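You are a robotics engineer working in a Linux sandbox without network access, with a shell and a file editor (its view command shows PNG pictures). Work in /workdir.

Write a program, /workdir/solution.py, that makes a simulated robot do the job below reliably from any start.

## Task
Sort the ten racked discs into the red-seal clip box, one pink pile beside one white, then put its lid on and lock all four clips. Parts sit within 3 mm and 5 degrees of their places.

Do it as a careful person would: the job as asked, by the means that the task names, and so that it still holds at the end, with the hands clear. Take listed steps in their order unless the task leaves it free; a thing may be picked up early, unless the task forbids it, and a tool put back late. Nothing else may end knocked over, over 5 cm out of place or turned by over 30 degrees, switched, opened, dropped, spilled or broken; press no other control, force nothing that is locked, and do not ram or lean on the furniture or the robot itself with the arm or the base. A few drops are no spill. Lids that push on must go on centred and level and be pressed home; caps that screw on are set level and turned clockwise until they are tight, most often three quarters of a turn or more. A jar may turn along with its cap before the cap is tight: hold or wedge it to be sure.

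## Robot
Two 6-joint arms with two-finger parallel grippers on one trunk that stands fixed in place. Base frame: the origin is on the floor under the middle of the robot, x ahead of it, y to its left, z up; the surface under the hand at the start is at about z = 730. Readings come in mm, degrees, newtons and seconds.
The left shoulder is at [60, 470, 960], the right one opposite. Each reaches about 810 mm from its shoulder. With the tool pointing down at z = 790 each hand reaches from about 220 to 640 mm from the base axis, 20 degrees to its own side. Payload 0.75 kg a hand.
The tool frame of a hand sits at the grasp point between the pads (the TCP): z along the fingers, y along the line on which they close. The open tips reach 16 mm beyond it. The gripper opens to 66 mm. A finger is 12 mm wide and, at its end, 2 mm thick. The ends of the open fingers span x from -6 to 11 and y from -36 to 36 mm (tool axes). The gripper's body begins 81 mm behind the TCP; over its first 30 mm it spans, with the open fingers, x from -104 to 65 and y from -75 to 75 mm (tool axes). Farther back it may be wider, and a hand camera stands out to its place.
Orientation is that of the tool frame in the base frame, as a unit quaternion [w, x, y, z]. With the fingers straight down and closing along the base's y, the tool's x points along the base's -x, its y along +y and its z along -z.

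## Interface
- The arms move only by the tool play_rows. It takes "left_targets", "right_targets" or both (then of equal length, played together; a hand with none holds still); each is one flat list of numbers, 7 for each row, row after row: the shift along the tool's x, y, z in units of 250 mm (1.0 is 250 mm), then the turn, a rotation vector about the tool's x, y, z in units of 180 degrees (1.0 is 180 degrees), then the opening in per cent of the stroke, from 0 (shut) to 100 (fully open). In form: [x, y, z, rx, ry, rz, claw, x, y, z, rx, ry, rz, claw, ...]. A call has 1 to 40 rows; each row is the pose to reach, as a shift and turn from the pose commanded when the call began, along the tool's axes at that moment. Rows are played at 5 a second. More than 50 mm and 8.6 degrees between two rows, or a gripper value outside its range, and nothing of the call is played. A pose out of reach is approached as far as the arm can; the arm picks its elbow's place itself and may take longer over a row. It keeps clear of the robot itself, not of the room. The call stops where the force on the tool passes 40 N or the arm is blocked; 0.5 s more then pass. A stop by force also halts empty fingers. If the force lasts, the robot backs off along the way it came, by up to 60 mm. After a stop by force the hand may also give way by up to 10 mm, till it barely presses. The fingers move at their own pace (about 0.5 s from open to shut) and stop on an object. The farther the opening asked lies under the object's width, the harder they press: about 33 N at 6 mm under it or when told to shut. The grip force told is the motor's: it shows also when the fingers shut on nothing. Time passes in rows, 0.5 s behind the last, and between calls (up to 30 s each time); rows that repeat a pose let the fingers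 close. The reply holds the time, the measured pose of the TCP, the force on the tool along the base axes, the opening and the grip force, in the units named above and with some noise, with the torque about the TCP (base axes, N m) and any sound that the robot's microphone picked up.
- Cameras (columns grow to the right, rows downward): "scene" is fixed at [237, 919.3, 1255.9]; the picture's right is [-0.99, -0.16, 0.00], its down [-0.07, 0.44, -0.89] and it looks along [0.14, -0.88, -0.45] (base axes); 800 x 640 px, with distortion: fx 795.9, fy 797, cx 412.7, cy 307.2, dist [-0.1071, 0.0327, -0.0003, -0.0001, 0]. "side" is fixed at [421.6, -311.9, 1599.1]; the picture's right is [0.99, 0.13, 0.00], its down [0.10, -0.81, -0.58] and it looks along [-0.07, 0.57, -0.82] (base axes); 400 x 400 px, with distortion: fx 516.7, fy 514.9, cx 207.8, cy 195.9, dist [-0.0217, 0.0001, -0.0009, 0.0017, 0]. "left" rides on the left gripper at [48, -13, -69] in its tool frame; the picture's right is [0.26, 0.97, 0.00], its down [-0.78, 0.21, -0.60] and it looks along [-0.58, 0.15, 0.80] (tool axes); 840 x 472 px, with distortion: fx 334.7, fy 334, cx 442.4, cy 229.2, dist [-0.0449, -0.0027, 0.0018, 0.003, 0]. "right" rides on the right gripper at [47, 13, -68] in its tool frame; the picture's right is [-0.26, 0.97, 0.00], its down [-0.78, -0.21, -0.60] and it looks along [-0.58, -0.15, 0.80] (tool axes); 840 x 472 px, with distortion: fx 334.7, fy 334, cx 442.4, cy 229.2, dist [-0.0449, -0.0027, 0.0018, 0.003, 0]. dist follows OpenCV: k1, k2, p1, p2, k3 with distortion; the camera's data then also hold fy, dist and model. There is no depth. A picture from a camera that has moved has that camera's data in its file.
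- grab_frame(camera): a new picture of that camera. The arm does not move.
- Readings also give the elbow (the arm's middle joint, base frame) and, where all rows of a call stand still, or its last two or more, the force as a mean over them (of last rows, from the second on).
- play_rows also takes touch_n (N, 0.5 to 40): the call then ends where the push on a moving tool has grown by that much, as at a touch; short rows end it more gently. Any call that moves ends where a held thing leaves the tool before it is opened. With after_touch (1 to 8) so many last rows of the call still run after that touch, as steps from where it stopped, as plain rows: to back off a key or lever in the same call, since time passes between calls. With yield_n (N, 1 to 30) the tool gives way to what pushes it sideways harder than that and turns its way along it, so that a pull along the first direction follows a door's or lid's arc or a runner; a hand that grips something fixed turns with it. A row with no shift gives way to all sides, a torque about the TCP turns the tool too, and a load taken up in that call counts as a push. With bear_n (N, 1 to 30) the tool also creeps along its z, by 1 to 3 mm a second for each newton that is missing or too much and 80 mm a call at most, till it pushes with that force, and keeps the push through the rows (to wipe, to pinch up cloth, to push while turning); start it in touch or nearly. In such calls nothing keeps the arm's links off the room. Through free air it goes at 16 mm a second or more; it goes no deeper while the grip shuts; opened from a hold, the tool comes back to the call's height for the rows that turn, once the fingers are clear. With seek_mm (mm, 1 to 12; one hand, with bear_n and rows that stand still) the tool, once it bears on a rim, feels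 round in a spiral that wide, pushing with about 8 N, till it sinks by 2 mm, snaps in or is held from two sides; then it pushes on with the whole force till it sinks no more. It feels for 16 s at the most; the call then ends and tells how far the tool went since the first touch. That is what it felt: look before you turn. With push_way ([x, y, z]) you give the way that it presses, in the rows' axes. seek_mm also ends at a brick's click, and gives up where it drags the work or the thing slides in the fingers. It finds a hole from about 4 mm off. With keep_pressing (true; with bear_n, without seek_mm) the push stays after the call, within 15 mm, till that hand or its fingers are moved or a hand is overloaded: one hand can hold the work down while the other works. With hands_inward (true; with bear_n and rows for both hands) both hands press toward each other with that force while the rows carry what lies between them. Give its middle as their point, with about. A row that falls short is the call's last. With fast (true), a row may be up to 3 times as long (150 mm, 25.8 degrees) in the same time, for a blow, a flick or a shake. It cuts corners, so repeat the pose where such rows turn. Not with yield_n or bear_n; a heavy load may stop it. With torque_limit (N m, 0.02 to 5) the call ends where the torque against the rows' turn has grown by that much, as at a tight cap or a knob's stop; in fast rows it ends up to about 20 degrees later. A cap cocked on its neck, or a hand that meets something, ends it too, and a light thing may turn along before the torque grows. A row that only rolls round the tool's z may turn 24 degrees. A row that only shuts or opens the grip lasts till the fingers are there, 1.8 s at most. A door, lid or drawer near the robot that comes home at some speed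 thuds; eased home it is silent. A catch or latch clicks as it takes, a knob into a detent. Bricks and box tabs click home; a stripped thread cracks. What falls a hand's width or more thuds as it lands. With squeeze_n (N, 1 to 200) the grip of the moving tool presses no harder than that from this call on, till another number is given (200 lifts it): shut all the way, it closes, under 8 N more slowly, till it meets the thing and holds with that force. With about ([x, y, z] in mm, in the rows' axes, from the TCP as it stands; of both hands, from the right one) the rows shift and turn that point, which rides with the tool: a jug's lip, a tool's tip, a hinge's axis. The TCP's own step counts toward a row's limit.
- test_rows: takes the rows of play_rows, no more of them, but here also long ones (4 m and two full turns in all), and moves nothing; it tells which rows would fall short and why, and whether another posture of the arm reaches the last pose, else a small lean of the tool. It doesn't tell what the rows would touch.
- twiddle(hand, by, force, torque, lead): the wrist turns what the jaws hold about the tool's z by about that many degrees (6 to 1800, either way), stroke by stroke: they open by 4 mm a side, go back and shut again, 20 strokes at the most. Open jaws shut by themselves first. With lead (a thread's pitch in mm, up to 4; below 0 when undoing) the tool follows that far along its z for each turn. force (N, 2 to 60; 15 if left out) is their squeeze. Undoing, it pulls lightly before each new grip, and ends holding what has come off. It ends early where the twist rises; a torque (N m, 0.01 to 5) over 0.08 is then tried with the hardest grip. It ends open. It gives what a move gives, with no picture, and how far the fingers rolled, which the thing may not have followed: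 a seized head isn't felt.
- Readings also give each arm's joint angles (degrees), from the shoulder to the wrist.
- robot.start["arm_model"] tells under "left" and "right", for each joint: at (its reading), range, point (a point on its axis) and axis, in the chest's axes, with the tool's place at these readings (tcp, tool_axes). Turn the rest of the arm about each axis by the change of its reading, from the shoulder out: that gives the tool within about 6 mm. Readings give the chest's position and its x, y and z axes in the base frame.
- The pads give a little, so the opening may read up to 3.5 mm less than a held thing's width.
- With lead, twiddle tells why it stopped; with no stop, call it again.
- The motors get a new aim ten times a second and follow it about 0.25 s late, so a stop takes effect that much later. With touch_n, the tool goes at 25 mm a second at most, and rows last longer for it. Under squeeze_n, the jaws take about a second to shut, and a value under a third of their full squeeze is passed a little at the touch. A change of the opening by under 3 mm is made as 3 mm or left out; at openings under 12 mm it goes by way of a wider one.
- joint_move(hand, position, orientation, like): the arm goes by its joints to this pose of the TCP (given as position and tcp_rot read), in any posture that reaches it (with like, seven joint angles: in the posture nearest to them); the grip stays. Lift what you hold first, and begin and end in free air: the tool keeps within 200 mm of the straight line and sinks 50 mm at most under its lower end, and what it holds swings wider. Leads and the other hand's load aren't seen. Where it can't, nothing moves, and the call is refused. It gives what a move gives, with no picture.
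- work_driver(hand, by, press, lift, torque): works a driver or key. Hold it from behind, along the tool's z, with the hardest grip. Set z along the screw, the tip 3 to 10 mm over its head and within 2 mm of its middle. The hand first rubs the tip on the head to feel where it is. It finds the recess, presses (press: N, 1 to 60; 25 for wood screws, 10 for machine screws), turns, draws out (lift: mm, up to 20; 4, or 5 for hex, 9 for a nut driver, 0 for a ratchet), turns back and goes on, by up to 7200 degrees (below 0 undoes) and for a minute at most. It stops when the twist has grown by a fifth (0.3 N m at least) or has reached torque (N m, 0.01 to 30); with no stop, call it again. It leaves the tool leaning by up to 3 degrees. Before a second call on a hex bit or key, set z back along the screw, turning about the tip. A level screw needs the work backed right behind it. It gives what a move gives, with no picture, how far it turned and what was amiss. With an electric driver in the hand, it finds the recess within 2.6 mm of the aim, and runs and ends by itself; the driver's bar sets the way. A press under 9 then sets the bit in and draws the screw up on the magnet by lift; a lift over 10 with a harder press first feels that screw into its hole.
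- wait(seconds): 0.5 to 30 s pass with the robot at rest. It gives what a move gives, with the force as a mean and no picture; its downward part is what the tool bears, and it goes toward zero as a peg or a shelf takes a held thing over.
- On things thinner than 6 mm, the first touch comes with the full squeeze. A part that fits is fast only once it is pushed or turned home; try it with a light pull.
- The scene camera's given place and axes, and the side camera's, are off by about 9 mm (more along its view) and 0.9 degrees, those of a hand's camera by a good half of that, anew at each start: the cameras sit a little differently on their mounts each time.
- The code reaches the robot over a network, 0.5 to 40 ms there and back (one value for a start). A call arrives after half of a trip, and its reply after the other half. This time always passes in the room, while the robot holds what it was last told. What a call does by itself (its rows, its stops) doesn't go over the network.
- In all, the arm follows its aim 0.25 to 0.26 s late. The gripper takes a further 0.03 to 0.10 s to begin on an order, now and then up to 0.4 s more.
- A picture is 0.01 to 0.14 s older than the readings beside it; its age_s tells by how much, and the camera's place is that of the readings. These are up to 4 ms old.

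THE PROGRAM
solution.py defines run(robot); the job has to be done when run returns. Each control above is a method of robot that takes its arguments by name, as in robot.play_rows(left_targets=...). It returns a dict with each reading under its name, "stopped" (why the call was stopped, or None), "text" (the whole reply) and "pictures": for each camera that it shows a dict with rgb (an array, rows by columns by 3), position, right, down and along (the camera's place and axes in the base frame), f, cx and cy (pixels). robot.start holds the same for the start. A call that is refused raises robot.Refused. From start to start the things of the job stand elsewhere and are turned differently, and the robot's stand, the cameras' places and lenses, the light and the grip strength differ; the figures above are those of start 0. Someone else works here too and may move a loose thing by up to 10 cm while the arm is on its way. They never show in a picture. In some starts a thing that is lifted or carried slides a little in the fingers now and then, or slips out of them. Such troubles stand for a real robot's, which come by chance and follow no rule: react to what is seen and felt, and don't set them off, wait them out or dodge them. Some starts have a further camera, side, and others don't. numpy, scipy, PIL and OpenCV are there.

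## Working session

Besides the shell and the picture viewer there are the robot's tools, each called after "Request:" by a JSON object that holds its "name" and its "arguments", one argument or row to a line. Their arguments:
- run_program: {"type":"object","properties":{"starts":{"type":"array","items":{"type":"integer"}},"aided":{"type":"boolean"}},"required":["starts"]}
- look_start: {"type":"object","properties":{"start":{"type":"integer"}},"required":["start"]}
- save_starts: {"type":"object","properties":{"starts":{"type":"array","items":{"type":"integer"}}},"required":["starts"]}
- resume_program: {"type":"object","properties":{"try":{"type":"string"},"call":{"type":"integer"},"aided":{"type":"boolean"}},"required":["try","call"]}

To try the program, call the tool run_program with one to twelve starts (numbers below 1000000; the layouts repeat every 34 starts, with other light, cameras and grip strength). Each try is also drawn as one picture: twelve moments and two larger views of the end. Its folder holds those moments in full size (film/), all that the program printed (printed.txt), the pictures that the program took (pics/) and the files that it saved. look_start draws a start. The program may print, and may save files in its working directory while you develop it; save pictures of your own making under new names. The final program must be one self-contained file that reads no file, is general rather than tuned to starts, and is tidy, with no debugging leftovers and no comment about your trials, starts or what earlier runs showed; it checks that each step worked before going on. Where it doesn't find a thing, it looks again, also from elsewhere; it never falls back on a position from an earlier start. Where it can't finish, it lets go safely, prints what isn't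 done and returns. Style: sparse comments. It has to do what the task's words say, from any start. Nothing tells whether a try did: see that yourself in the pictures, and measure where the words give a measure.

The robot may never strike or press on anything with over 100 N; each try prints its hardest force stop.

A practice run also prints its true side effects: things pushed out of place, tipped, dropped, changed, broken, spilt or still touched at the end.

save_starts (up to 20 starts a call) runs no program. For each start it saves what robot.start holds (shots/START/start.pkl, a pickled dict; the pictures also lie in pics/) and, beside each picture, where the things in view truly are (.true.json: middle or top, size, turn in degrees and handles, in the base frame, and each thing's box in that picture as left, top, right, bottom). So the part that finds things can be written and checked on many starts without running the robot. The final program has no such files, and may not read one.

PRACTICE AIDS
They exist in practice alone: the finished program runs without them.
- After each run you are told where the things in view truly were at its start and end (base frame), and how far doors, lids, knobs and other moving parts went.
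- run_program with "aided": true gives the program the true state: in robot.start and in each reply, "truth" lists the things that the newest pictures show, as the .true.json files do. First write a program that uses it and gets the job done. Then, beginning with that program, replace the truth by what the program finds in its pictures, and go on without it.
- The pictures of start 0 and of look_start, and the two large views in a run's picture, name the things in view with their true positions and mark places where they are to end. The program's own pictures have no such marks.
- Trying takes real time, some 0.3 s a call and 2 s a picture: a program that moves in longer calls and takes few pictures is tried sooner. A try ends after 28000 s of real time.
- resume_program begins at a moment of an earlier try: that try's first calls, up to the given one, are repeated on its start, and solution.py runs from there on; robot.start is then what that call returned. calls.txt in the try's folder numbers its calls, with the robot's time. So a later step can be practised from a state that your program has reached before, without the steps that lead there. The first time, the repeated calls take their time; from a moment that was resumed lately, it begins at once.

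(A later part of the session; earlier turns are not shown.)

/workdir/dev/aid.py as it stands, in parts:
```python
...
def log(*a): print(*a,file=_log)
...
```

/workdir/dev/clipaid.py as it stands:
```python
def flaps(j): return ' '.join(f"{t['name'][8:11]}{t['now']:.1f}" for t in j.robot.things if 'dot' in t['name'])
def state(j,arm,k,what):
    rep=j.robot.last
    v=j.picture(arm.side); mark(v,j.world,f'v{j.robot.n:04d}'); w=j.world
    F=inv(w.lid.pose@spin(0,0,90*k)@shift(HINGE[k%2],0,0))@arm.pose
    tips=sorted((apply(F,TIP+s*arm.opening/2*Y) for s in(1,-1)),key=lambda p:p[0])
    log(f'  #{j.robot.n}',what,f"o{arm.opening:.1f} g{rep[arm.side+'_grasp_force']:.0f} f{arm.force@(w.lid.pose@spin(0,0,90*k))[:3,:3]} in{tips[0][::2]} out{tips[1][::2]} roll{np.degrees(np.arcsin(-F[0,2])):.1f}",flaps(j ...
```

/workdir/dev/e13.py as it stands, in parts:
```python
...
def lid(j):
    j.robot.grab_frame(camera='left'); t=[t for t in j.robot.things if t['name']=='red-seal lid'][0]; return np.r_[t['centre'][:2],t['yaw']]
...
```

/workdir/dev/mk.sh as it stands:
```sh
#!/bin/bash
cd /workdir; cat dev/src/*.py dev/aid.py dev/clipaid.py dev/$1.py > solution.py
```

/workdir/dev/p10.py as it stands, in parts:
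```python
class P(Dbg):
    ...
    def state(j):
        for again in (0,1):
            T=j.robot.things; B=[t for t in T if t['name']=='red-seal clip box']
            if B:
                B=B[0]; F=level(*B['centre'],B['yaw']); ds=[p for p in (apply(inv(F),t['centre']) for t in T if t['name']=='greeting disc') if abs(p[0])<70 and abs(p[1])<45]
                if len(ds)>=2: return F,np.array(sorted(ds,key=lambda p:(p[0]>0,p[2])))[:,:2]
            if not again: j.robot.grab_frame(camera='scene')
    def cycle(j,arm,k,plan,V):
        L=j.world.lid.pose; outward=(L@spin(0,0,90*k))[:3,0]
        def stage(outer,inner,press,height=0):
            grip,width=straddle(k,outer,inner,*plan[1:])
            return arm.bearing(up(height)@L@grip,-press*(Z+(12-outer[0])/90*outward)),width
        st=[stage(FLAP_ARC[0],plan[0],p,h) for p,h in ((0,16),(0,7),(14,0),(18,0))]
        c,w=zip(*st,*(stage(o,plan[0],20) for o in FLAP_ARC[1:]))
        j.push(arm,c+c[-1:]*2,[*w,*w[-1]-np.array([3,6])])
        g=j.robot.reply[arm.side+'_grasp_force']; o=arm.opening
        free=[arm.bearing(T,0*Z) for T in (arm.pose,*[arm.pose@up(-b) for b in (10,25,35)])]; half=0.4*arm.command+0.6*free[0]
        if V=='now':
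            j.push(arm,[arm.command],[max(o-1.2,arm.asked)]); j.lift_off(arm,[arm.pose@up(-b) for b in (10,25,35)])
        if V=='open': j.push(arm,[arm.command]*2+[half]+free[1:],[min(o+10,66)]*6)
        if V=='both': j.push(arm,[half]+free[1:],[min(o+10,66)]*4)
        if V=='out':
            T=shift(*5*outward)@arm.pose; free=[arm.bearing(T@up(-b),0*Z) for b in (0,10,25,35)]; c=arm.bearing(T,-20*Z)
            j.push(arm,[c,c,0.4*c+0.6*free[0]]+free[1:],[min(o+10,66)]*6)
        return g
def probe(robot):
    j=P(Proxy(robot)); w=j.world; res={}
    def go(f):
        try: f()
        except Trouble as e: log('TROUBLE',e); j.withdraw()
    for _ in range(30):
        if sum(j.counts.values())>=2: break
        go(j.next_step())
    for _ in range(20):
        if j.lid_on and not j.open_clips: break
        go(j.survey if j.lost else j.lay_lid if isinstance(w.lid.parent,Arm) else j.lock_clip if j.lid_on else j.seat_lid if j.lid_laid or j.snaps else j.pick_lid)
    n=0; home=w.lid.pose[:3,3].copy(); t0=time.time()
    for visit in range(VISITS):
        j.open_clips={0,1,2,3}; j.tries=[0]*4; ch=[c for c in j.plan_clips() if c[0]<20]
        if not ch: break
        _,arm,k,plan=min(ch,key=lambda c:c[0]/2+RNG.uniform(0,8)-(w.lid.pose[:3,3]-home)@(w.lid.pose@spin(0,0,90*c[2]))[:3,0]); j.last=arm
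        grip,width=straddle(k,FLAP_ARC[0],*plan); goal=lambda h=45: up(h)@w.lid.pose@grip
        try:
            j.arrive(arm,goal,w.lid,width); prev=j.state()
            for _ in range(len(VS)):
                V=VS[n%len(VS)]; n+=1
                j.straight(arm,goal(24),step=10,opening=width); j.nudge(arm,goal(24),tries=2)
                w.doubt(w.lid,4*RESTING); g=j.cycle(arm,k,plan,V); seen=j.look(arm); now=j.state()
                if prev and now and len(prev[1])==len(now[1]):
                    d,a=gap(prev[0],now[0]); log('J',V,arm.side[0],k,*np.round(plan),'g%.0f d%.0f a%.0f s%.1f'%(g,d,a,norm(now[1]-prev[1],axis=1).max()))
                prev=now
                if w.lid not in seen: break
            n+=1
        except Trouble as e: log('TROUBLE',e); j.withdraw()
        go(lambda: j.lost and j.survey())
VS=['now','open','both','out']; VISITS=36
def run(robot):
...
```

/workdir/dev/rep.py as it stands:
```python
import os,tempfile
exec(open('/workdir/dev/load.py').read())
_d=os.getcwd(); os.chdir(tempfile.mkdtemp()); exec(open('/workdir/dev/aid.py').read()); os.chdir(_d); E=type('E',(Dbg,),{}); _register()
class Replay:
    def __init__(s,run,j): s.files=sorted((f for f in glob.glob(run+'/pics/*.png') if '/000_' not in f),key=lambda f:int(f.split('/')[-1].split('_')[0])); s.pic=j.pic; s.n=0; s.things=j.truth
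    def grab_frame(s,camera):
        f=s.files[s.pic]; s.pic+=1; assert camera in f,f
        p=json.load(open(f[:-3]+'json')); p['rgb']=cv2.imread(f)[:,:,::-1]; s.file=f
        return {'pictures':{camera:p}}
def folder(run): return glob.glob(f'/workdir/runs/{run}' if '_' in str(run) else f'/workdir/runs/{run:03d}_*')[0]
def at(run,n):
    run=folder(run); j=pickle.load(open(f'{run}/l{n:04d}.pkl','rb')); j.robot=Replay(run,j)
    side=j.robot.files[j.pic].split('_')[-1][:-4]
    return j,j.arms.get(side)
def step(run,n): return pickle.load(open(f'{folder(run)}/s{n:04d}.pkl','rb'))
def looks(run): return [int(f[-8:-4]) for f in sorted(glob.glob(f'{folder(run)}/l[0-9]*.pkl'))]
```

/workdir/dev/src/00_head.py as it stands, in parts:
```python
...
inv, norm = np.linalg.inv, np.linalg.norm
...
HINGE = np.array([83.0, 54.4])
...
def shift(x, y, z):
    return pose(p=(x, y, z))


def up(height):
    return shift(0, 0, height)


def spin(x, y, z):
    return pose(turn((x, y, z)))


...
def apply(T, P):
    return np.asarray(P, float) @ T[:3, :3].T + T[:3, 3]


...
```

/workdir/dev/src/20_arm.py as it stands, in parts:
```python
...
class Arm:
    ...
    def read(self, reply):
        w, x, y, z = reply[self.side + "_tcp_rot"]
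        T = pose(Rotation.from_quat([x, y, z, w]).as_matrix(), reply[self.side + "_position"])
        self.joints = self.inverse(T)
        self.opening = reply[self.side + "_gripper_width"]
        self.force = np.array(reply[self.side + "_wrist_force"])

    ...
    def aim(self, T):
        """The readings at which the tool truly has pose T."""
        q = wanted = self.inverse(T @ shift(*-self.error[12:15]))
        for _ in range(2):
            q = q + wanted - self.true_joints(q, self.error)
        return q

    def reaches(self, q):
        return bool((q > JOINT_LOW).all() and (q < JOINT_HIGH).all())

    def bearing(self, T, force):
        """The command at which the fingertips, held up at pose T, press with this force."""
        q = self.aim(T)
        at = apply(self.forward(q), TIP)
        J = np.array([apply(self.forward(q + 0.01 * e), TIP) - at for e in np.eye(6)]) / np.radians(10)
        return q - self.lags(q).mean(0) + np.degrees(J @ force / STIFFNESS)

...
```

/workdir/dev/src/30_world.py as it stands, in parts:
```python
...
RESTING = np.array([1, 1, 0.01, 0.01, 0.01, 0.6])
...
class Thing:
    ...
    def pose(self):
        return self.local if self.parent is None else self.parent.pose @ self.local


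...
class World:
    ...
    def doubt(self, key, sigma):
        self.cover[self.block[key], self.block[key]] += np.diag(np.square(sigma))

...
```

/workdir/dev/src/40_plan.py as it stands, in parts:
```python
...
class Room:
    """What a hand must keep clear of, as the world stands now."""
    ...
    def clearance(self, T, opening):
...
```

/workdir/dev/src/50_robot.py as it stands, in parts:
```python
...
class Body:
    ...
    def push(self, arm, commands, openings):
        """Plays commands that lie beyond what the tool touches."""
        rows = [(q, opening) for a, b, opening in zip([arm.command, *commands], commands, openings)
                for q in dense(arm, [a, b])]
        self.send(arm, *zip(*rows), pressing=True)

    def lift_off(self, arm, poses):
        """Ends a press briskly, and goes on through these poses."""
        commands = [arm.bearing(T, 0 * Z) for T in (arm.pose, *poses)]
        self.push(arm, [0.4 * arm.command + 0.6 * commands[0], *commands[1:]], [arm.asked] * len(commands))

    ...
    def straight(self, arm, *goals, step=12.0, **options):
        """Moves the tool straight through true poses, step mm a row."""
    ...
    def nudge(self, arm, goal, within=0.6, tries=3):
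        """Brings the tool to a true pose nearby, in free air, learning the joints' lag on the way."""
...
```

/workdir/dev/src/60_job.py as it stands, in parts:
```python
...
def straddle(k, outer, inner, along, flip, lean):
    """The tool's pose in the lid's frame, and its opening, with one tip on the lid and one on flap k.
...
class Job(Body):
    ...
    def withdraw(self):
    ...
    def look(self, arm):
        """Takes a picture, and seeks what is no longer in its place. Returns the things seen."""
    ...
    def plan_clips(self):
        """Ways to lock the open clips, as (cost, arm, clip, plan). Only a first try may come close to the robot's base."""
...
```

```bash
cd /workdir && for r in 080 081 082 083 101 102; do echo $r; grep -h "^J" runs/${r}_*/log.txt | grep -v steps | cut -c1-260; done
```

```text
080
J one ...........n[70mm 141d s7.4 f-3]
J both .n[4mm 6d s5.7 f-5]..........
J onefar ............
J one ...........n[2mm 7d s5.1 f-5]
J both .....n[2mm 0d s1.0 f-7]......
J onefar ............
J one ..........d[2mm 8d s5.3 f24].
J both .......n[2mm 0d s0.9 f-8]...n[2mm 1d s1.2 f-6]
J onefar ............
J one ............
J both .n[3mm 10d s4.6 f-5].n[2mm 0d s1.0 f-8]........
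J onefar ............
081
J 0,6 .....|.....|...[3mm 9d s4.8]|.....
J 15,6 .....|...[2mm 5d s3.0][2mm 6d s5.1]|.....|.[2mm 6d s2.9]
J 32,6 .TR[2mm 6d s5.7]|.....|.[4mm 6d s1.9]|.[3mm 6d s3.4]
J 35,0 TR[3mm 3d s0.9]|...[4mm 6d s5.0]|[3mm 5d s5.4][4mm 6d s7.4]|.TR[3mm 1d s2.6]
J 0,30 .....|.....|.....|.....
082
J 0,30,20 .....|.....|.....|.....|..[4mm 6d s7.1]
J 0,20,20 .....|.....|[3mm 4d s3.8]....|.....|[1mm 0d s1.7]..[4mm 7d s6.8]
J 55,0,20 .....|..TR[12mm 4d s11.7]|.....|..[7mm 8d s8.7]|...[4mm 3d s5.0].
J 35,0,8 ...[5mm 7d s7.0]|[4mm 5d s6.1][4mm 6d s8.2]|TR[4mm 6d s4.7]|[4mm 5d s5.7]|.[13mm 11d s14.6]
J 35,25,20 .....|.....|..TR[6mm 10d s16.0]|[4mm 5d s14.5]....|.....
083
J TROUBLE the lid has moved
J 35,0,20 .[4mm 0d s0.9][8mm 1d s0.3]|.[3mm 0d s0.8][7mm 1d s0.6]|[7mm 1d s1.3]
J 0,6,20 .[4mm 1d s0.9][5mm 0d s1.3]|.[5mm 0d s0.8][5mm 0d s1.1]|[3mm 0d s0.8][6mm 8d s6.9]|[3mm 0d s1.0][4mm 0d s0.6][6mm 0d s0.7]
J 35,0,12 [4mm 1d s0.8][3mm 0d s0.4][5mm 1d s0.5]|[3mm 1d s0.7][3mm 0d s0.6][4mm 0d s0.8][4mm 1d s1.1][4mm 0d s0.6]|[9mm 1d s0.5]|[8mm 1d s0.6]
101
J slow 8 0 .|.|.|..|...
J now 23 0 .....|.....|.....|...|.....
J row 10 1 ..|...|..|.[6mm 3d s1.2]|..
J fast 3 2 [20mm 4d s0.8]|[18mm 3d s0.5]|.|.|.
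102
J slow35 14 1 ...TR[4mm 1d s3.0]|....|....|...
J now35 8 0 ..|..|..|..
J slow6 11 2 ....|.[1mm 0d s2.2][11mm 12d s7.3]|....|..
J now6 8 0 ..|..|..|..
```

```bash
cd /workdir && python3 - <<'EOF'
s=open('dev/p10.py').read()
a=s.index('    def cycle('); b=s.index('def probe')
s=s[:a]+'''    def posed(j,k,plan,V):
        along,lean,yaw,inner,depth=V
        grip,width=straddle(k,(min(9,inner+61),-depth),inner,plan[1]+along,plan[2],plan[3]+lean)
        tip=shift(*apply(spin(0,0,90*k),(HINGE[k%2]+inner,plan[1]+along,0)))
        return j.world.lid.pose@tip@spin(0,0,yaw)@inv(tip)@grip,width
    def cycle(j,arm,k,plan,V):
        G,width=j.posed(k,plan,V)
        ramp=[(0,10),(0,8),(0,6),(0,4.5),(0,3),(0,1.5),(0,0),(.6,0),(1.2,0),(1.8,0),(2.5,0),(3.5,0)]
        seq=[(16,0),(7,0)]+ramp+ramp[-2:0:-1]+ramp+[(10,0),(24,0)]
        j.push(arm,[arm.bearing(up(h)@G,-f*Z) for h,f in seq],[width]*len(seq))
'''+s[b:]
s=s.replace("ch=[c for c in j.plan_clips() if c[0]<20]","ch=[c for c in j.plan_clips() if c[0]<20 and c[3][3]==0 and c[3][1]==0] or [c for c in j.plan_clips() if c[0]<20]")
a=s.index("                V=VS["); b=s.index("                if prev and now")
s=s[:a]+'''                V=VS[n%len(VS)]; n+=1
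                G,width=j.posed(k,plan,V)
                if not all(arm.reaches(arm.aim(T)) for T in (G,up(24)@G)) or Room(w,[w.lid,w.box]).clearance(G,width)<2: continue
                j.straight(arm,up(24)@G,step=10,opening=width); j.nudge(arm,up(24)@G,tries=1)
                w.doubt(w.lid,4*RESTING); g=0
                try: j.cycle(arm,k,plan,V)
                except Trouble: log('J',str(V).replace(' ',''),arm.side[0],k,*np.round(plan),'g0 d9 a9 s9 TR'); raise
                seen=j.look(arm); now=j.state()
'''+s[b:].replace("log('J',V,","log('J',str(V).replace(' ',''),")
s=s.replace("VS=['now','open','both','out']; VISITS=36","VS=[(0,0,0,-48,18),(15,0,0,-48,18),(0,10,0,-48,18),(0,0,8,-48,18),(15,-10,5,-48,18),(0,0,0,-28,18)]; VISITS=24")
open('dev/p12.py','w').write(s)
EOF
sed -n '/def probe/,$p' dev/p12.py; dev/mk.sh p12; ls runs | grep ^103
```

```text
def probe(robot):
    j=P(Proxy(robot)); w=j.world; res={}
    def go(f):
        try: f()
        except Trouble as e: log('TROUBLE',e); j.withdraw()
    for _ in range(30):
        if sum(j.counts.values())>=2: break
        go(j.next_step())
    for _ in range(20):
        if j.lid_on and not j.open_clips: break
        go(j.survey if j.lost else j.lay_lid if isinstance(w.lid.parent,Arm) else j.lock_clip if j.lid_on else j.seat_lid if j.lid_laid or j.snaps else j.pick_lid)
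    n=0; home=w.lid.pose[:3,3].copy(); t0=time.time()
    for visit in range(VISITS):
        j.open_clips={0,1,2,3}; j.tries=[0]*4; ch=[c for c in j.plan_clips() if c[0]<20 and c[3][3]==0 and c[3][1]==0] or [c for c in j.plan_clips() if c[0]<20]
        if not ch: break
        _,arm,k,plan=min(ch,key=lambda c:c[0]/2+RNG.uniform(0,8)-(w.lid.pose[:3,3]-home)@(w.lid.pose@spin(0,0,90*c[2]))[:3,0]); j.last=arm
        grip,width=straddle(k,FLAP_ARC[0],*plan); goal=lambda h=45: up(h)@w.lid.pose@grip
        try:
            j.arrive(arm,goal,w.lid,width); prev=j.state()
            for _ in range(len(VS)):
                V=VS[n%len(VS)]; n+=1
                G,width=j.posed(k,plan,V)
                if not all(arm.reaches(arm.aim(T)) for T in (G,up(24)@G)) or Room(w,[w.lid,w.box]).clearance(G,width)<2: continue
                j.straight(arm,up(24)@G,step=10,opening=width); j.nudge(arm,up(24)@G,tries=1)
                w.doubt(w.lid,4*RESTING); g=0
                try: j.cycle(arm,k,plan,V)
                except Trouble: log('J',str(V).replace(' ',''),arm.side[0],k,*np.round(plan),'g0 d9 a9 s9 TR'); raise
                seen=j.look(arm); now=j.state()
                if prev and now and len(prev[1])==len(now[1]):
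                    d,a=gap(prev[0],now[0]); log('J',str(V).replace(' ',''),arm.side[0],k,*np.round(plan),'g%.0f d%.0f a%.0f s%.1f'%(g,d,a,norm(now[1]-prev[1],axis=1).max()))
                prev=now
                if w.lid not in seen: break
            n+=1
        except Trouble as e: log('TROUBLE',e); j.withdraw()
        go(lambda: j.lost and j.survey())
VS=[(0,0,0,-48,18),(15,0,0,-48,18),(0,10,0,-48,18),(0,0,8,-48,18),(15,-10,5,-48,18),(0,0,0,-28,18)]; VISITS=24
def run(robot):
    guarded(lambda:probe(robot))
103_start111
103_start153
103_start156
103_start157
103_start158
103_start161
```

Request:
{"name": "run_program", "arguments": {
  "starts": [175,170,157,156,161,164],
  "aided": true
}}

```text
start 175: the program ran to its end; ended at 1716 s after 810 calls; force stops 2, the hardest at 432 N; side effects: lid block tipped; red box/cap on the floor; greeting pink on the floor; picture: runs/109_start175/film.png
truly, at the start (base frame, mm): red-seal clip box middle [328.0, 109.0, 760.0], turned -126.0 degrees; greeting disc middle [238.0, 319.0, 775.0], turned -83.0 degrees; greeting disc middle [274.0, 323.0, 775.0], turned -83.0 degrees; greeting disc middle [310.0, 328.0, 775.0], turned -83.0 degrees; greeting disc middle [345.0, 332.0, 775.0], turned -83.0 degrees; greeting disc middle [381.0, 337.0, 775.0], turned -83.0 degrees; greeting disc middle [268.0, -64.0, 775.0], turned -82.0 degrees; greeting disc middle [304.0, -60.0, 775.0], turned -82.0 degrees; greeting disc middle [339.0, -55.0, 775.0], turned -82.0 degrees; greeting disc middle [375.0, -50.0, 775.0], turned -82.0 degrees; greeting disc middle [411.0, -45.0, 775.0], turned -82.0 degrees; red-seal lid middle [499.0, 141.0, 776.0], turned -84.0 degrees; disc rack middle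 [339.0, -55.0, 744.0], turned -82.0 degrees; red lid one-dot clip middle [509.0, 49.0, 780.0], turned to 0.0 degrees (shut 90.0, open 0.0); red lid four-dot clip middle [435.0, 135.0, 780.0], turned to 0.0 degrees (shut 90.0, open 0.0); disc rack middle [310.0, 328.0, 744.0], turned -83.0 degrees
truly, at the end (base frame, mm): red-seal clip box middle [376.0, -275.0, 30.0], turned 113.0 degrees; greeting disc middle [237.0, 322.0, 775.0], turned -83.0 degrees; greeting disc middle [273.0, 327.0, 775.0], turned -83.0 degrees; greeting disc middle [560.0, -2163.0, 35.0], turned 92.0 degrees; greeting disc middle [344.0, 333.0, 775.0], turned -83.0 degrees; greeting disc middle [380.0, 338.0, 775.0], turned -84.0 degrees; greeting disc middle [245.0, -77.0, 775.0], turned -96.0 degrees; greeting disc middle [280.0, -81.0, 775.0], turned -96.0 degrees; greeting disc middle [427.0, -8.0, 731.0], turned 52.0 degrees; greeting disc middle [352.0, -91.0, 775.0], turned -96.0 degrees; greeting disc middle [389.0, -92.0, 775.0], turned -96.0 degrees; red-seal lid middle [52.0, -359.0, 5.0], turned -95.0 degrees; disc rack middle [317.0, -85.0, 744.0], turned -96.0 degrees; disc rack middle [308.0, 330.0, 744.0], turned -84.0 degrees; lid block middle [297.0, 245.0, 769.0], turned 144.0 degrees
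truly, parts that move: red lid one-dot clip turns from 90 (shut) to 0 (open) degrees: 0 at the start, -11.9 to 90 on the way, -11.9 at the end; red lid four-dot clip turns from 90 (shut) to 0 (open) degrees: 0 at the start, -14.1 to 90 on the way, -14.1 at the end; red lid three-dot clip turns from 90 (shut) to 0 (open) degrees: 0 at the start, -14.8 to 90 on the way, -14.8 at the end; red lid two-dot clip turns from 90 (shut) to 0 (open) degrees: 0 at the start, -2.5 to 90 on the way, 56.1 at the end

start 170: the program ran to its end; ended at 1875 s after 833 calls; force stops 0; side effects: none; picture: runs/109_start170/film.png
truly, at the start (base frame, mm): red-seal clip box middle [394.0, 158.0, 760.0], turned -133.0 degrees; greeting disc middle [428.0, 398.0, 775.0], turned -115.0 degrees; greeting disc middle [461.0, 383.0, 775.0], turned -115.0 degrees; greeting disc middle [494.0, 368.0, 775.0], turned -115.0 degrees; greeting disc middle [526.0, 353.0, 775.0], turned -115.0 degrees; greeting disc middle [559.0, 338.0, 775.0], turned -115.0 degrees; greeting disc middle [327.0, -4.0, 775.0], turned -90.0 degrees; greeting disc middle [363.0, -4.0, 775.0], turned -90.0 degrees; greeting disc middle [399.0, -4.0, 775.0], turned -90.0 degrees; greeting disc middle [435.0, -5.0, 775.0], turned -90.0 degrees; greeting disc middle [471.0, -5.0, 775.0], turned -90.0 degrees; red-seal lid middle [564.0, 180.0, 776.0], turned -96.0 degrees; disc rack middle [399.0, -4.0, 744.0], turned -90.0 degrees; disc rack middle [494.0, 368.0, 744.0], turned -115.0 degrees; red lid three-dot clip middle [574.0, 272.0, 780.0], turned to 0.0 degrees (shut 90.0, open 0.0); red lid four-dot clip middle [500.0, 187.0, 780.0], turned to 0.0 degrees (shut 90.0, open 0.0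)
truly, at the end (base frame, mm): red-seal clip box middle [370.0, 177.0, 760.0], turned -128.0 degrees; greeting disc middle [428.0, 398.0, 775.0], turned -114.0 degrees; greeting disc middle [351.0, 148.0, 733.0], turned 134.0 degrees; greeting disc middle [396.0, 201.0, 733.0], turned 149.0 degrees; greeting disc middle [527.0, 353.0, 775.0], turned -114.0 degrees; greeting disc middle [559.0, 339.0, 775.0], turned -114.0 degrees; greeting disc middle [327.0, -4.0, 775.0], turned -90.0 degrees; greeting disc middle [363.0, -4.0, 775.0], turned -90.0 degrees; greeting disc middle [399.0, -4.0, 775.0], turned -90.0 degrees; greeting disc middle [435.0, -5.0, 775.0], turned -90.0 degrees; greeting disc middle [471.0, -5.0, 775.0], turned -90.0 degrees; red-seal lid middle [370.0, 177.0, 792.0], turned -128.0 degrees; red lid one-dot clip middle [319.0, 112.0, 785.0], turned to 90.0 degrees (shut 90.0, open 0.0); red lid two-dot clip middle [414.0, 143.0, 785.0], turned to 90.0 degrees (shut 90.0, open 0.0); red lid four-dot clip middle [327.0, 211.0, 785.0], turned to 90.0 degrees (shut 90.0, open 0.0); disc rack middle [399.0, -4.0, 744.0], turned -90.0 degrees
truly, parts that move: red lid three-dot clip turns from 90 (shut) to 0 (open) degrees: 0 at the start, 0 to 90 on the way, 90 at the end; red lid four-dot clip turns from 90 (shut) to 0 (open) degrees: 0 at the start, 0 to 90 on the way, 90 at the end; red lid one-dot clip turns from 90 (shut) to 0 (open) degrees: 0 at the start, 0 to 90 on the way, 90 at the end; red lid two-dot clip turns from 90 (shut) to 0 (open) degrees: 0 at the start, 0 to 90 on the way, 90 at the end

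start 157: the program ran to its end; ended at 1924 s after 815 calls; force stops 0; side effects: none; picture: runs/109_start157/film.png
truly, at the start (base frame, mm): red-seal clip box middle [311.0, 50.0, 760.0], turned 148.0 degrees; greeting disc middle [349.0, 252.0, 775.0], turned -111.0 degrees; greeting disc middle [382.0, 239.0, 775.0], turned -111.0 degrees; greeting disc middle [416.0, 226.0, 775.0], turned -111.0 degrees; greeting disc middle [449.0, 212.0, 775.0], turned -111.0 degrees; greeting disc middle [483.0, 199.0, 775.0], turned -111.0 degrees; greeting disc middle [339.0, -179.0, 775.0], turned -64.0 degrees; greeting disc middle [371.0, -163.0, 775.0], turned -64.0 degrees; greeting disc middle [404.0, -147.0, 775.0], turned -64.0 degrees; greeting disc middle [436.0, -131.0, 775.0], turned -64.0 degrees; greeting disc middle [468.0, -115.0, 775.0], turned -64.0 degrees; red-seal lid middle [489.0, 40.0, 776.0], turned -91.0 degrees; red lid three-dot clip middle [491.0, 133.0, 780.0], turned to 0.0 degrees (shut 90.0, open 0.0); disc rack middle [416.0, 226.0, 744.0], turned -111.0 degrees; red lid four-dot clip middle [424.0, 42.0, 780.0], turned to 0.0 degrees (shut 90.0, open 0.0); disc rack middle [404.0, -147.0, 744.0], turned -64.0 degrees
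truly, at the end (base frame, mm): red-seal clip box middle [284.0, 91.0, 760.0], turned 155.0 degrees; greeting disc middle [347.0, 252.0, 775.0], turned -111.0 degrees; greeting disc middle [381.0, 239.0, 775.0], turned -111.0 degrees; greeting disc middle [249.0, 102.0, 733.0], turned -109.0 degrees; greeting disc middle [448.0, 213.0, 775.0], turned -111.0 degrees; greeting disc middle [312.0, 71.0, 733.0], turned -127.0 degrees; greeting disc middle [339.0, -179.0, 775.0], turned -64.0 degrees; greeting disc middle [371.0, -163.0, 775.0], turned -64.0 degrees; greeting disc middle [404.0, -147.0, 775.0], turned -64.0 degrees; greeting disc middle [436.0, -131.0, 775.0], turned -64.0 degrees; greeting disc middle [468.0, -115.0, 775.0], turned -64.0 degrees; red-seal lid middle [284.0, 91.0, 792.0], turned 155.0 degrees; red lid four-dot clip middle [307.0, 141.0, 785.0], turned to 90.0 degrees (shut 90.0, open 0.0); red lid one-dot clip middle [209.0, 126.0, 785.0], turned to 90.0 degrees (shut 90.0, open 0.0); red lid two-dot clip middle [258.0, 36.0, 787.0], turned to 56.0 degrees (shut 90.0, open 0.0); red lid three-dot clip middle [367.0, 52.0, 798.0], turned to -14.8 degrees (shut 90.0, open 0.0)
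truly, parts that move: red lid three-dot clip turns from 90 (shut) to 0 (open) degrees: 0 at the start, -15 to 90 on the way, -14.8 at the end; red lid four-dot clip turns from 90 (shut) to 0 (open) degrees: 0 at the start, 0 to 90 on the way, 90 at the end; red lid one-dot clip turns from 90 (shut) to 0 (open) degrees: 0 at the start, 0 to 90 on the way, 90 at the end; red lid two-dot clip turns from 90 (shut) to 0 (open) degrees: 0 at the start, -15 to 90 on the way, 56 at the end

start 156: the program ran to its end; ended at 1878 s after 826 calls; force stops 0; side effects: none; picture: runs/109_start156/film.png
truly, at the start (base frame, mm): red-seal clip box middle [352.0, 151.0, 760.0], turned -81.0 degrees; greeting disc middle [352.0, 358.0, 775.0], turned -95.0 degrees; greeting disc middle [388.0, 355.0, 775.0], turned -95.0 degrees; greeting disc middle [424.0, 352.0, 775.0], turned -95.0 degrees; greeting disc middle [460.0, 349.0, 775.0], turned -95.0 degrees; greeting disc middle [496.0, 345.0, 775.0], turned -95.0 degrees; greeting disc middle [296.0, 0.0, 775.0], turned -90.0 degrees; greeting disc middle [332.0, 0.0, 775.0], turned -90.0 degrees; greeting disc middle [368.0, 0.0, 775.0], turned -90.0 degrees; greeting disc middle [404.0, 0.0, 775.0], turned -90.0 degrees; greeting disc middle [440.0, -1.0, 775.0], turned -90.0 degrees; red-seal lid middle [487.0, 164.0, 776.0], turned -81.0 degrees; disc rack middle [368.0, 0.0, 744.0], turned -90.0 degrees; red lid one-dot clip middle [502.0, 72.0, 780.0], turned to 0.0 degrees (shut 90.0, open 0.0); red lid four-dot clip middle [423.0, 153.0, 780.0], turned to 0.0 degrees (shut 90.0, open 0.0); red lid three-dot clip middle [472.0, 255.0, 780.0], turned to 0.0 degrees (shut 90.0, open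 0.0)
truly, at the end (base frame, mm): red-seal clip box middle [354.0, 128.0, 760.0], turned -77.0 degrees; greeting disc middle [353.0, 357.0, 775.0], turned -95.0 degrees; greeting disc middle [389.0, 354.0, 775.0], turned -95.0 degrees; greeting disc middle [352.0, 160.0, 734.0], turned -155.0 degrees; greeting disc middle [461.0, 348.0, 775.0], turned -95.0 degrees; greeting disc middle [497.0, 345.0, 775.0], turned -95.0 degrees; greeting disc middle [368.0, 95.0, 733.0], turned 26.0 degrees; greeting disc middle [332.0, 0.0, 775.0], turned -90.0 degrees; greeting disc middle [368.0, 0.0, 775.0], turned -90.0 degrees; greeting disc middle [404.0, 0.0, 775.0], turned -90.0 degrees; greeting disc middle [440.0, -1.0, 775.0], turned -90.0 degrees; red-seal lid middle [354.0, 128.0, 792.0], turned -77.0 degrees; red lid four-dot clip middle [300.0, 116.0, 785.0], turned to 90.0 degrees (shut 90.0, open 0.0); red lid one-dot clip middle [373.0, 48.0, 785.0], turned to 90.0 degrees (shut 90.0, open 0.0); red lid two-dot clip middle [407.0, 141.0, 785.0], turned to 90.0 degrees (shut 90.0, open 0.0); red lid three-dot clip middle [335.0, 209.0, 785.0], turned to 90.0 degrees (shut 90.0, open 0.0)
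truly, parts that move: red lid one-dot clip turns from 90 (shut) to 0 (open) degrees: 0 at the start, 0 to 90 on the way, 90 at the end; red lid four-dot clip turns from 90 (shut) to 0 (open) degrees: 0 at the start, 0 to 90 on the way, 90 at the end; red lid three-dot clip turns from 90 (shut) to 0 (open) degrees: 0 at the start, 0 to 90 on the way, 90 at the end; red lid two-dot clip turns from 90 (shut) to 0 (open) degrees: 0 at the start, 0 to 90 on the way, 90 at the end

start 161: the program ran to its end; ended at 1708 s after 780 calls; force stops 1, the hardest at 40 N; side effects: red box flap1 is still touched; red box flap3 is still touched; red box/cap does not stay where it was left; greeting white does not stay where it was left; greeting pink does not stay where it was left; picture: runs/109_start161/film.png
truly, at the start (base frame, mm): red-seal clip box middle [325.0, 152.0, 760.0], turned 136.0 degrees; greeting disc middle [289.0, 365.0, 775.0], turned -83.0 degrees; greeting disc middle [325.0, 369.0, 775.0], turned -83.0 degrees; greeting disc middle [361.0, 374.0, 775.0], turned -83.0 degrees; greeting disc middle [396.0, 378.0, 775.0], turned -83.0 degrees; greeting disc middle [432.0, 382.0, 775.0], turned -83.0 degrees; greeting disc middle [259.0, -16.0, 775.0], turned -94.0 degrees; greeting disc middle [295.0, -18.0, 775.0], turned -94.0 degrees; greeting disc middle [331.0, -21.0, 775.0], turned -94.0 degrees; greeting disc middle [367.0, -24.0, 775.0], turned -94.0 degrees; greeting disc middle [403.0, -26.0, 775.0], turned -94.0 degrees; red-seal lid middle [503.0, 188.0, 776.0], turned -91.0 degrees; disc rack middle [361.0, 374.0, 744.0], turned -83.0 degrees; red lid three-dot clip middle [504.0, 280.0, 780.0], turned to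 0.0 degrees (shut 90.0, open 0.0); disc rack middle [331.0, -21.0, 744.0], turned -94.0 degrees; red lid four-dot clip middle [438.0, 188.0, 780.0], turned to 0.0 degrees (shut 90.0, open 0.0)
truly, at the end (base frame, mm): red-seal clip box middle [272.0, 201.0, 769.0], turned -150.0 degrees; greeting disc middle [288.0, 365.0, 775.0], turned -83.0 degrees; greeting disc middle [324.0, 369.0, 775.0], turned -83.0 degrees; greeting disc middle [246.0, 181.0, 739.0], turned -54.0 degrees; greeting disc middle [396.0, 378.0, 775.0], turned -83.0 degrees; greeting disc middle [431.0, 382.0, 775.0], turned -83.0 degrees; greeting disc middle [259.0, -16.0, 775.0], turned -94.0 degrees; greeting disc middle [295.0, -18.0, 775.0], turned -94.0 degrees; greeting disc middle [307.0, 216.0, 746.0], turned -71.0 degrees; greeting disc middle [367.0, -24.0, 775.0], turned -94.0 degrees; greeting disc middle [403.0, -26.0, 775.0], turned -94.0 degrees; red-seal lid middle [269.0, 197.0, 801.0], turned 30.0 degrees; red lid one-dot clip middle [345.0, 242.0, 805.0], turned to 57.7 degrees (shut 90.0, open 0.0); red lid two-dot clip middle [238.0, 250.0, 799.0], turned to 55.4 degrees (shut 90.0, open 0.0); red lid four-dot clip middle [300.0, 146.0, 793.0], turned to 56.0 degrees (shut 90.0, open 0.0); disc rack middle [360.0, 374.0, 744.0], turned -83.0 degrees
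truly, parts that move: red lid three-dot clip turns from 90 (shut) to 0 (open) degrees: 0 at the start, -15 to 90 on the way, -15 at the end; red lid four-dot clip turns from 90 (shut) to 0 (open) degrees: 0 at the start, -14.7 to 90 on the way, 56 at the end; red lid one-dot clip turns from 90 (shut) to 0 (open) degrees: 0 at the start, -14.8 to 90 on the way, 57.7 at the end; red lid two-dot clip turns from 90 (shut) to 0 (open) degrees: 0 at the start, 0 to 90 on the way, 55.4 at the end

start 164: the program ran to its end; ended at 1936 s after 832 calls; force stops 0; side effects: none; picture: runs/109_start164/film.png
truly, at the start (base frame, mm): red-seal clip box middle [362.0, -11.0, 760.0], turned 8.0 degrees; greeting disc middle [383.0, 224.0, 775.0], turned -99.0 degrees; greeting disc middle [418.0, 219.0, 775.0], turned -99.0 degrees; greeting disc middle [454.0, 213.0, 775.0], turned -99.0 degrees; greeting disc middle [489.0, 207.0, 775.0], turned -99.0 degrees; greeting disc middle [525.0, 201.0, 775.0], turned -99.0 degrees; greeting disc middle [295.0, -157.0, 775.0], turned -101.0 degrees; greeting disc middle [330.0, -164.0, 775.0], turned -101.0 degrees; greeting disc middle [365.0, -171.0, 775.0], turned -101.0 degrees; greeting disc middle [401.0, -178.0, 775.0], turned -101.0 degrees; greeting disc middle [436.0, -185.0, 775.0], turned -101.0 degrees; red-seal lid middle [530.0, 26.0, 776.0], turned -91.0 degrees; disc rack middle [365.0, -171.0, 744.0], turned -101.0 degrees; red lid one-dot clip middle [528.0, -66.0, 780.0], turned to 0.0 degrees (shut 90.0, open 0.0); red lid four-dot clip middle [465.0, 27.0, 780.0], turned to 0.0 degrees (shut 90.0, open 0.0); red lid three-dot clip middle [531.0, 119.0, 780.0], turned to 0.0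 degrees (shut 90.0, open 0.0)
truly, at the end (base frame, mm): red-seal clip box middle [375.0, -7.0, 760.0], turned 14.0 degrees; greeting disc middle [380.0, 225.0, 775.0], turned -99.0 degrees; greeting disc middle [415.0, 220.0, 775.0], turned -99.0 degrees; greeting disc middle [410.0, 0.0, 733.0], turned -85.0 degrees; greeting disc middle [486.0, 208.0, 775.0], turned -99.0 degrees; greeting disc middle [340.0, -13.0, 733.0], turned -70.0 degrees; greeting disc middle [295.0, -157.0, 775.0], turned -101.0 degrees; greeting disc middle [330.0, -164.0, 775.0], turned -101.0 degrees; greeting disc middle [365.0, -171.0, 775.0], turned -101.0 degrees; greeting disc middle [401.0, -178.0, 775.0], turned -101.0 degrees; greeting disc middle [436.0, -185.0, 775.0], turned -101.0 degrees; red-seal lid middle [375.0, -7.0, 792.0], turned -167.0 degrees; red lid four-dot clip middle [362.0, 46.0, 785.0], turned to 90.0 degrees (shut 90.0, open 0.0); red lid one-dot clip middle [295.0, -26.0, 785.0], turned to 90.0 degrees (shut 90.0, open 0.0); red lid two-dot clip middle [388.0, -61.0, 785.0], turned to 90.0 degrees (shut 90.0, open 0.0); red lid three-dot clip middle [456.0, 12.0, 785.0], turned to 90.0 degrees (shut 90.0, open 0.0)
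truly, parts that move: red lid one-dot clip turns from 90 (shut) to 0 (open) degrees: 0 at the start, 0 to 90 on the way, 90 at the end; red lid four-dot clip turns from 90 (shut) to 0 (open) degrees: 0 at the start, 0 to 90 on the way, 90 at the end; red lid three-dot clip turns from 90 (shut) to 0 (open) degrees: 0 at the start, 0 to 90 on the way, 90 at the end; red lid two-dot clip turns from 90 (shut) to 0 (open) degrees: 0 at the start, 0 to 90 on the way, 90 at the end
```

```bash
cd /workdir && cat > /tmp/j.py <<'EOF'
import glob,collections,numpy as np,sys
T=collections.defaultdict(list)
for f in sorted(glob.glob(f'/workdir/runs/{sys.argv[1]}_*/log.txt')):
    ev=[]
    for l in open(f):
        if l.startswith('J '):
            l=l.split(); tr=l[-1]=='TR'; l=l[:-1] if tr else l
            s=float(l[-1][1:]); a=float(l[-2][1:]); d=float(l[-3][1:]); bad=(s>2.5 or a>2.5)
            T[l[1],int(l[3])%2].append((bad,s>8 or a>12,tr))
            if bad: ev.append(f'{l[1]}{l[2]}{l[3]}/{l[6]},{l[7]}:{d:.0f},{a:.0f},{s:.0f}'+'TR'*tr)
    print(f.split('/')[-2],len(ev),' '.join(ev[:14]))
for k in sorted(T): print(k,len(T[k]),np.sum(T[k],0))
EOF
python3 /tmp/j.py 109
```

```text
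109_start156 3 (0,0,0,-28,18)l3/-90,0:7,1,5 (0,0,0,-28,18)l3/-90,0:8,2,3 (15,-10,5,-48,18)l1/90,0:11,1,6
109_start157 10 (0,0,0,-28,18)l3/-90,0:8,1,4 (0,0,0,-28,18)l3/90,0:6,1,4 (15,0,0,-48,18)l1/-90,0:3,6,6 (15,0,0,-48,18)l3/90,0:8,0,3 (0,0,8,-48,18)l3/90,0:8,0,3 (15,-10,5,-48,18)l3/90,0:7,0,3 (0,0,0,-48,18)l3/90,0:6,3,1 (0,0,0,-28,18)l1/-90,0:6,10,4 (0,0,0,-28,18)l1/-90,0:3,0,3 (15,-10,5,-48,18)l1/-90,0:5,7,4
109_start161 33 (15,-10,5,-48,18)l3/-90,0:11,9,5 (0,0,8,-48,18)l3/-90,0:7,1,3 (0,0,0,-48,18)l3/-90,0:7,0,3 (15,0,0,-48,18)l3/-90,0:4,3,1 (0,10,0,-48,18)l3/-90,0:4,1,3 (0,0,0,-48,18)l1/90,0:7,1,3 (0,10,0,-48,18)l3/-90,0:5,1,3 (0,0,8,-48,18)l3/-90,0:6,10,14 (15,0,0,-48,18)l3/-90,0:5,1,3 (15,-10,5,-48,18)l3/-90,0:6,3,2 (15,-10,5,-48,18)l3/-90,0:6,3,3 (15,0,0,-48,18)l3/-90,0:6,9,6 (0,10,0,-48,18)l3/-90,0:5,1,3 (15,-10,5,-48,18)l1/90,0:8,3,1
109_start164 0 
109_start170 1 (0,0,0,-28,18)l3/-90,0:7,1,4
109_start175 14 (0,0,0,-28,18)l3/-90,0:9,1,5 (0,10,0,-48,18)r2/-90,0:15,17,6 (0,0,0,-28,18)l0/-90,0:10,10,10 (15,-10,5,-48,18)l0/-90,0:9,9,9TR (0,0,8,-48,18)l3/-90,0:55,65,15 (0,0,0,-28,18)l0/-90,0:19,15,9 (15,-10,5,-48,18)l0/-90,0:55,90,8 (0,0,0,-48,18)l0/-90,0:19,13,2 (15,-10,5,-48,18)l1/-90,0:7,15,8 (15,-10,5,-48,18)l1/-90,0:17,3,14 (0,0,0,-28,18)l1/-90,0:8,0,4 (15,0,0,-48,18)l1/-90,0:6,5,2 (0,0,8,-48,18)l1/-90,0:6,2,3 (15,-10,5,-48,18)l1/-90,0:9,9,9TR
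('(0,0,0,-28,18)', 0) 31 [5 2 0]
('(0,0,0,-28,18)', 1) 93 [10  0  0]
('(0,0,0,-48,18)', 0) 32 [3 2 1]
('(0,0,0,-48,18)', 1) 94 [4 0 0]
('(0,0,8,-48,18)', 0) 34 [3 0 0]
('(0,0,8,-48,18)', 1) 97 [6 2 0]
('(0,10,0,-48,18)', 0) 31 [2 1 0]
('(0,10,0,-48,18)', 1) 97 [4 0 0]
('(15,-10,5,-48,18)', 0) 34 [4 2 1]
('(15,-10,5,-48,18)', 1) 94 [11  3  1]
('(15,0,0,-48,18)', 0) 32 [2 0 0]
('(15,0,0,-48,18)', 1) 97 [7 0 0]
```

```bash
cd /workdir && python3 - <<'EOF'
s=open('dev/p10.py').read()
a=s.index("        free=[arm.bearing"); b=s.index("        return g")
s=s[:a]+'''        if V[:3]=='now': j.push(arm,[arm.command],[max(o-1.2,arm.asked)])
        else: j.push(arm,[arm.command],[o+1.8])
        if V[:2]=='r5': j.push(arm,[arm.bearing(shift(*1.5*outward)@arm.pose,-16*Z)]*2,[o+1.8,o+5])
        j.o2=arm.opening-o
        if V[-4:]=='slow':
            T=arm.pose; seq=[(0,12),(0,8),(0,6),(0,4),(0,2),(0,0),(.7,0),(1.5,0),(2.5,0),(4,0),(10,0),(25,0),(35,0)]
            j.push(arm,[arm.bearing(T@up(-h),-f*Z) for h,f in seq],[arm.asked]*len(seq))
        else: j.lift_off(arm,[arm.pose@up(-b) for b in (10,25,35)])
'''+s[b:]
s=s.replace("'g%.0f d%.0f a%.0f s%.1f'%(g,","'o%.1f'%j.o2,'g%.0f d%.0f a%.0f s%.1f'%(g,")
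s=s.replace("                prev=now\n","                prev=now\n                if any(t['now']<80 for t in j.robot.things if 'dot' in t['name'] and 'now' in t): log('FLAP',V); return\n")
s=s.replace("except Trouble as e: log('TROUBLE',e); j.withdraw()\n        go(lambda","except Trouble as e: log('TROUBLE',V,e); j.withdraw()\n        go(lambda")
s=s.replace("    n=0; home","    n=0; V=''; home")
s=s.replace("VS=['now','open','both','out']; VISITS=36","VS=['now','nowslow','r2','r5','r5slow']; VISITS=36")
open('dev/p13.py','w').write(s)
EOF
dev/mk.sh p13; python3 - <<'EOF'
import pickle,sys
exec(open('/workdir/dev/rep.py').read())
j=step('104_start175',572); print([t for t in j.truth if 'dot' in t['name']][:1])
EOF
```

```text
[{'name': 'red lid four-dot clip', 'centre': [284.0, 139.0, 785.0], 'handles': [[283.0, 140.0, 777.0]], 'moves': 'turns', 'axis': [-0.52, -0.85, 0.0], 'pivot': [284.0, 139.0, 795.0], 'now': 90.0, 'shut_open': [90.0, 0.0]}]
```

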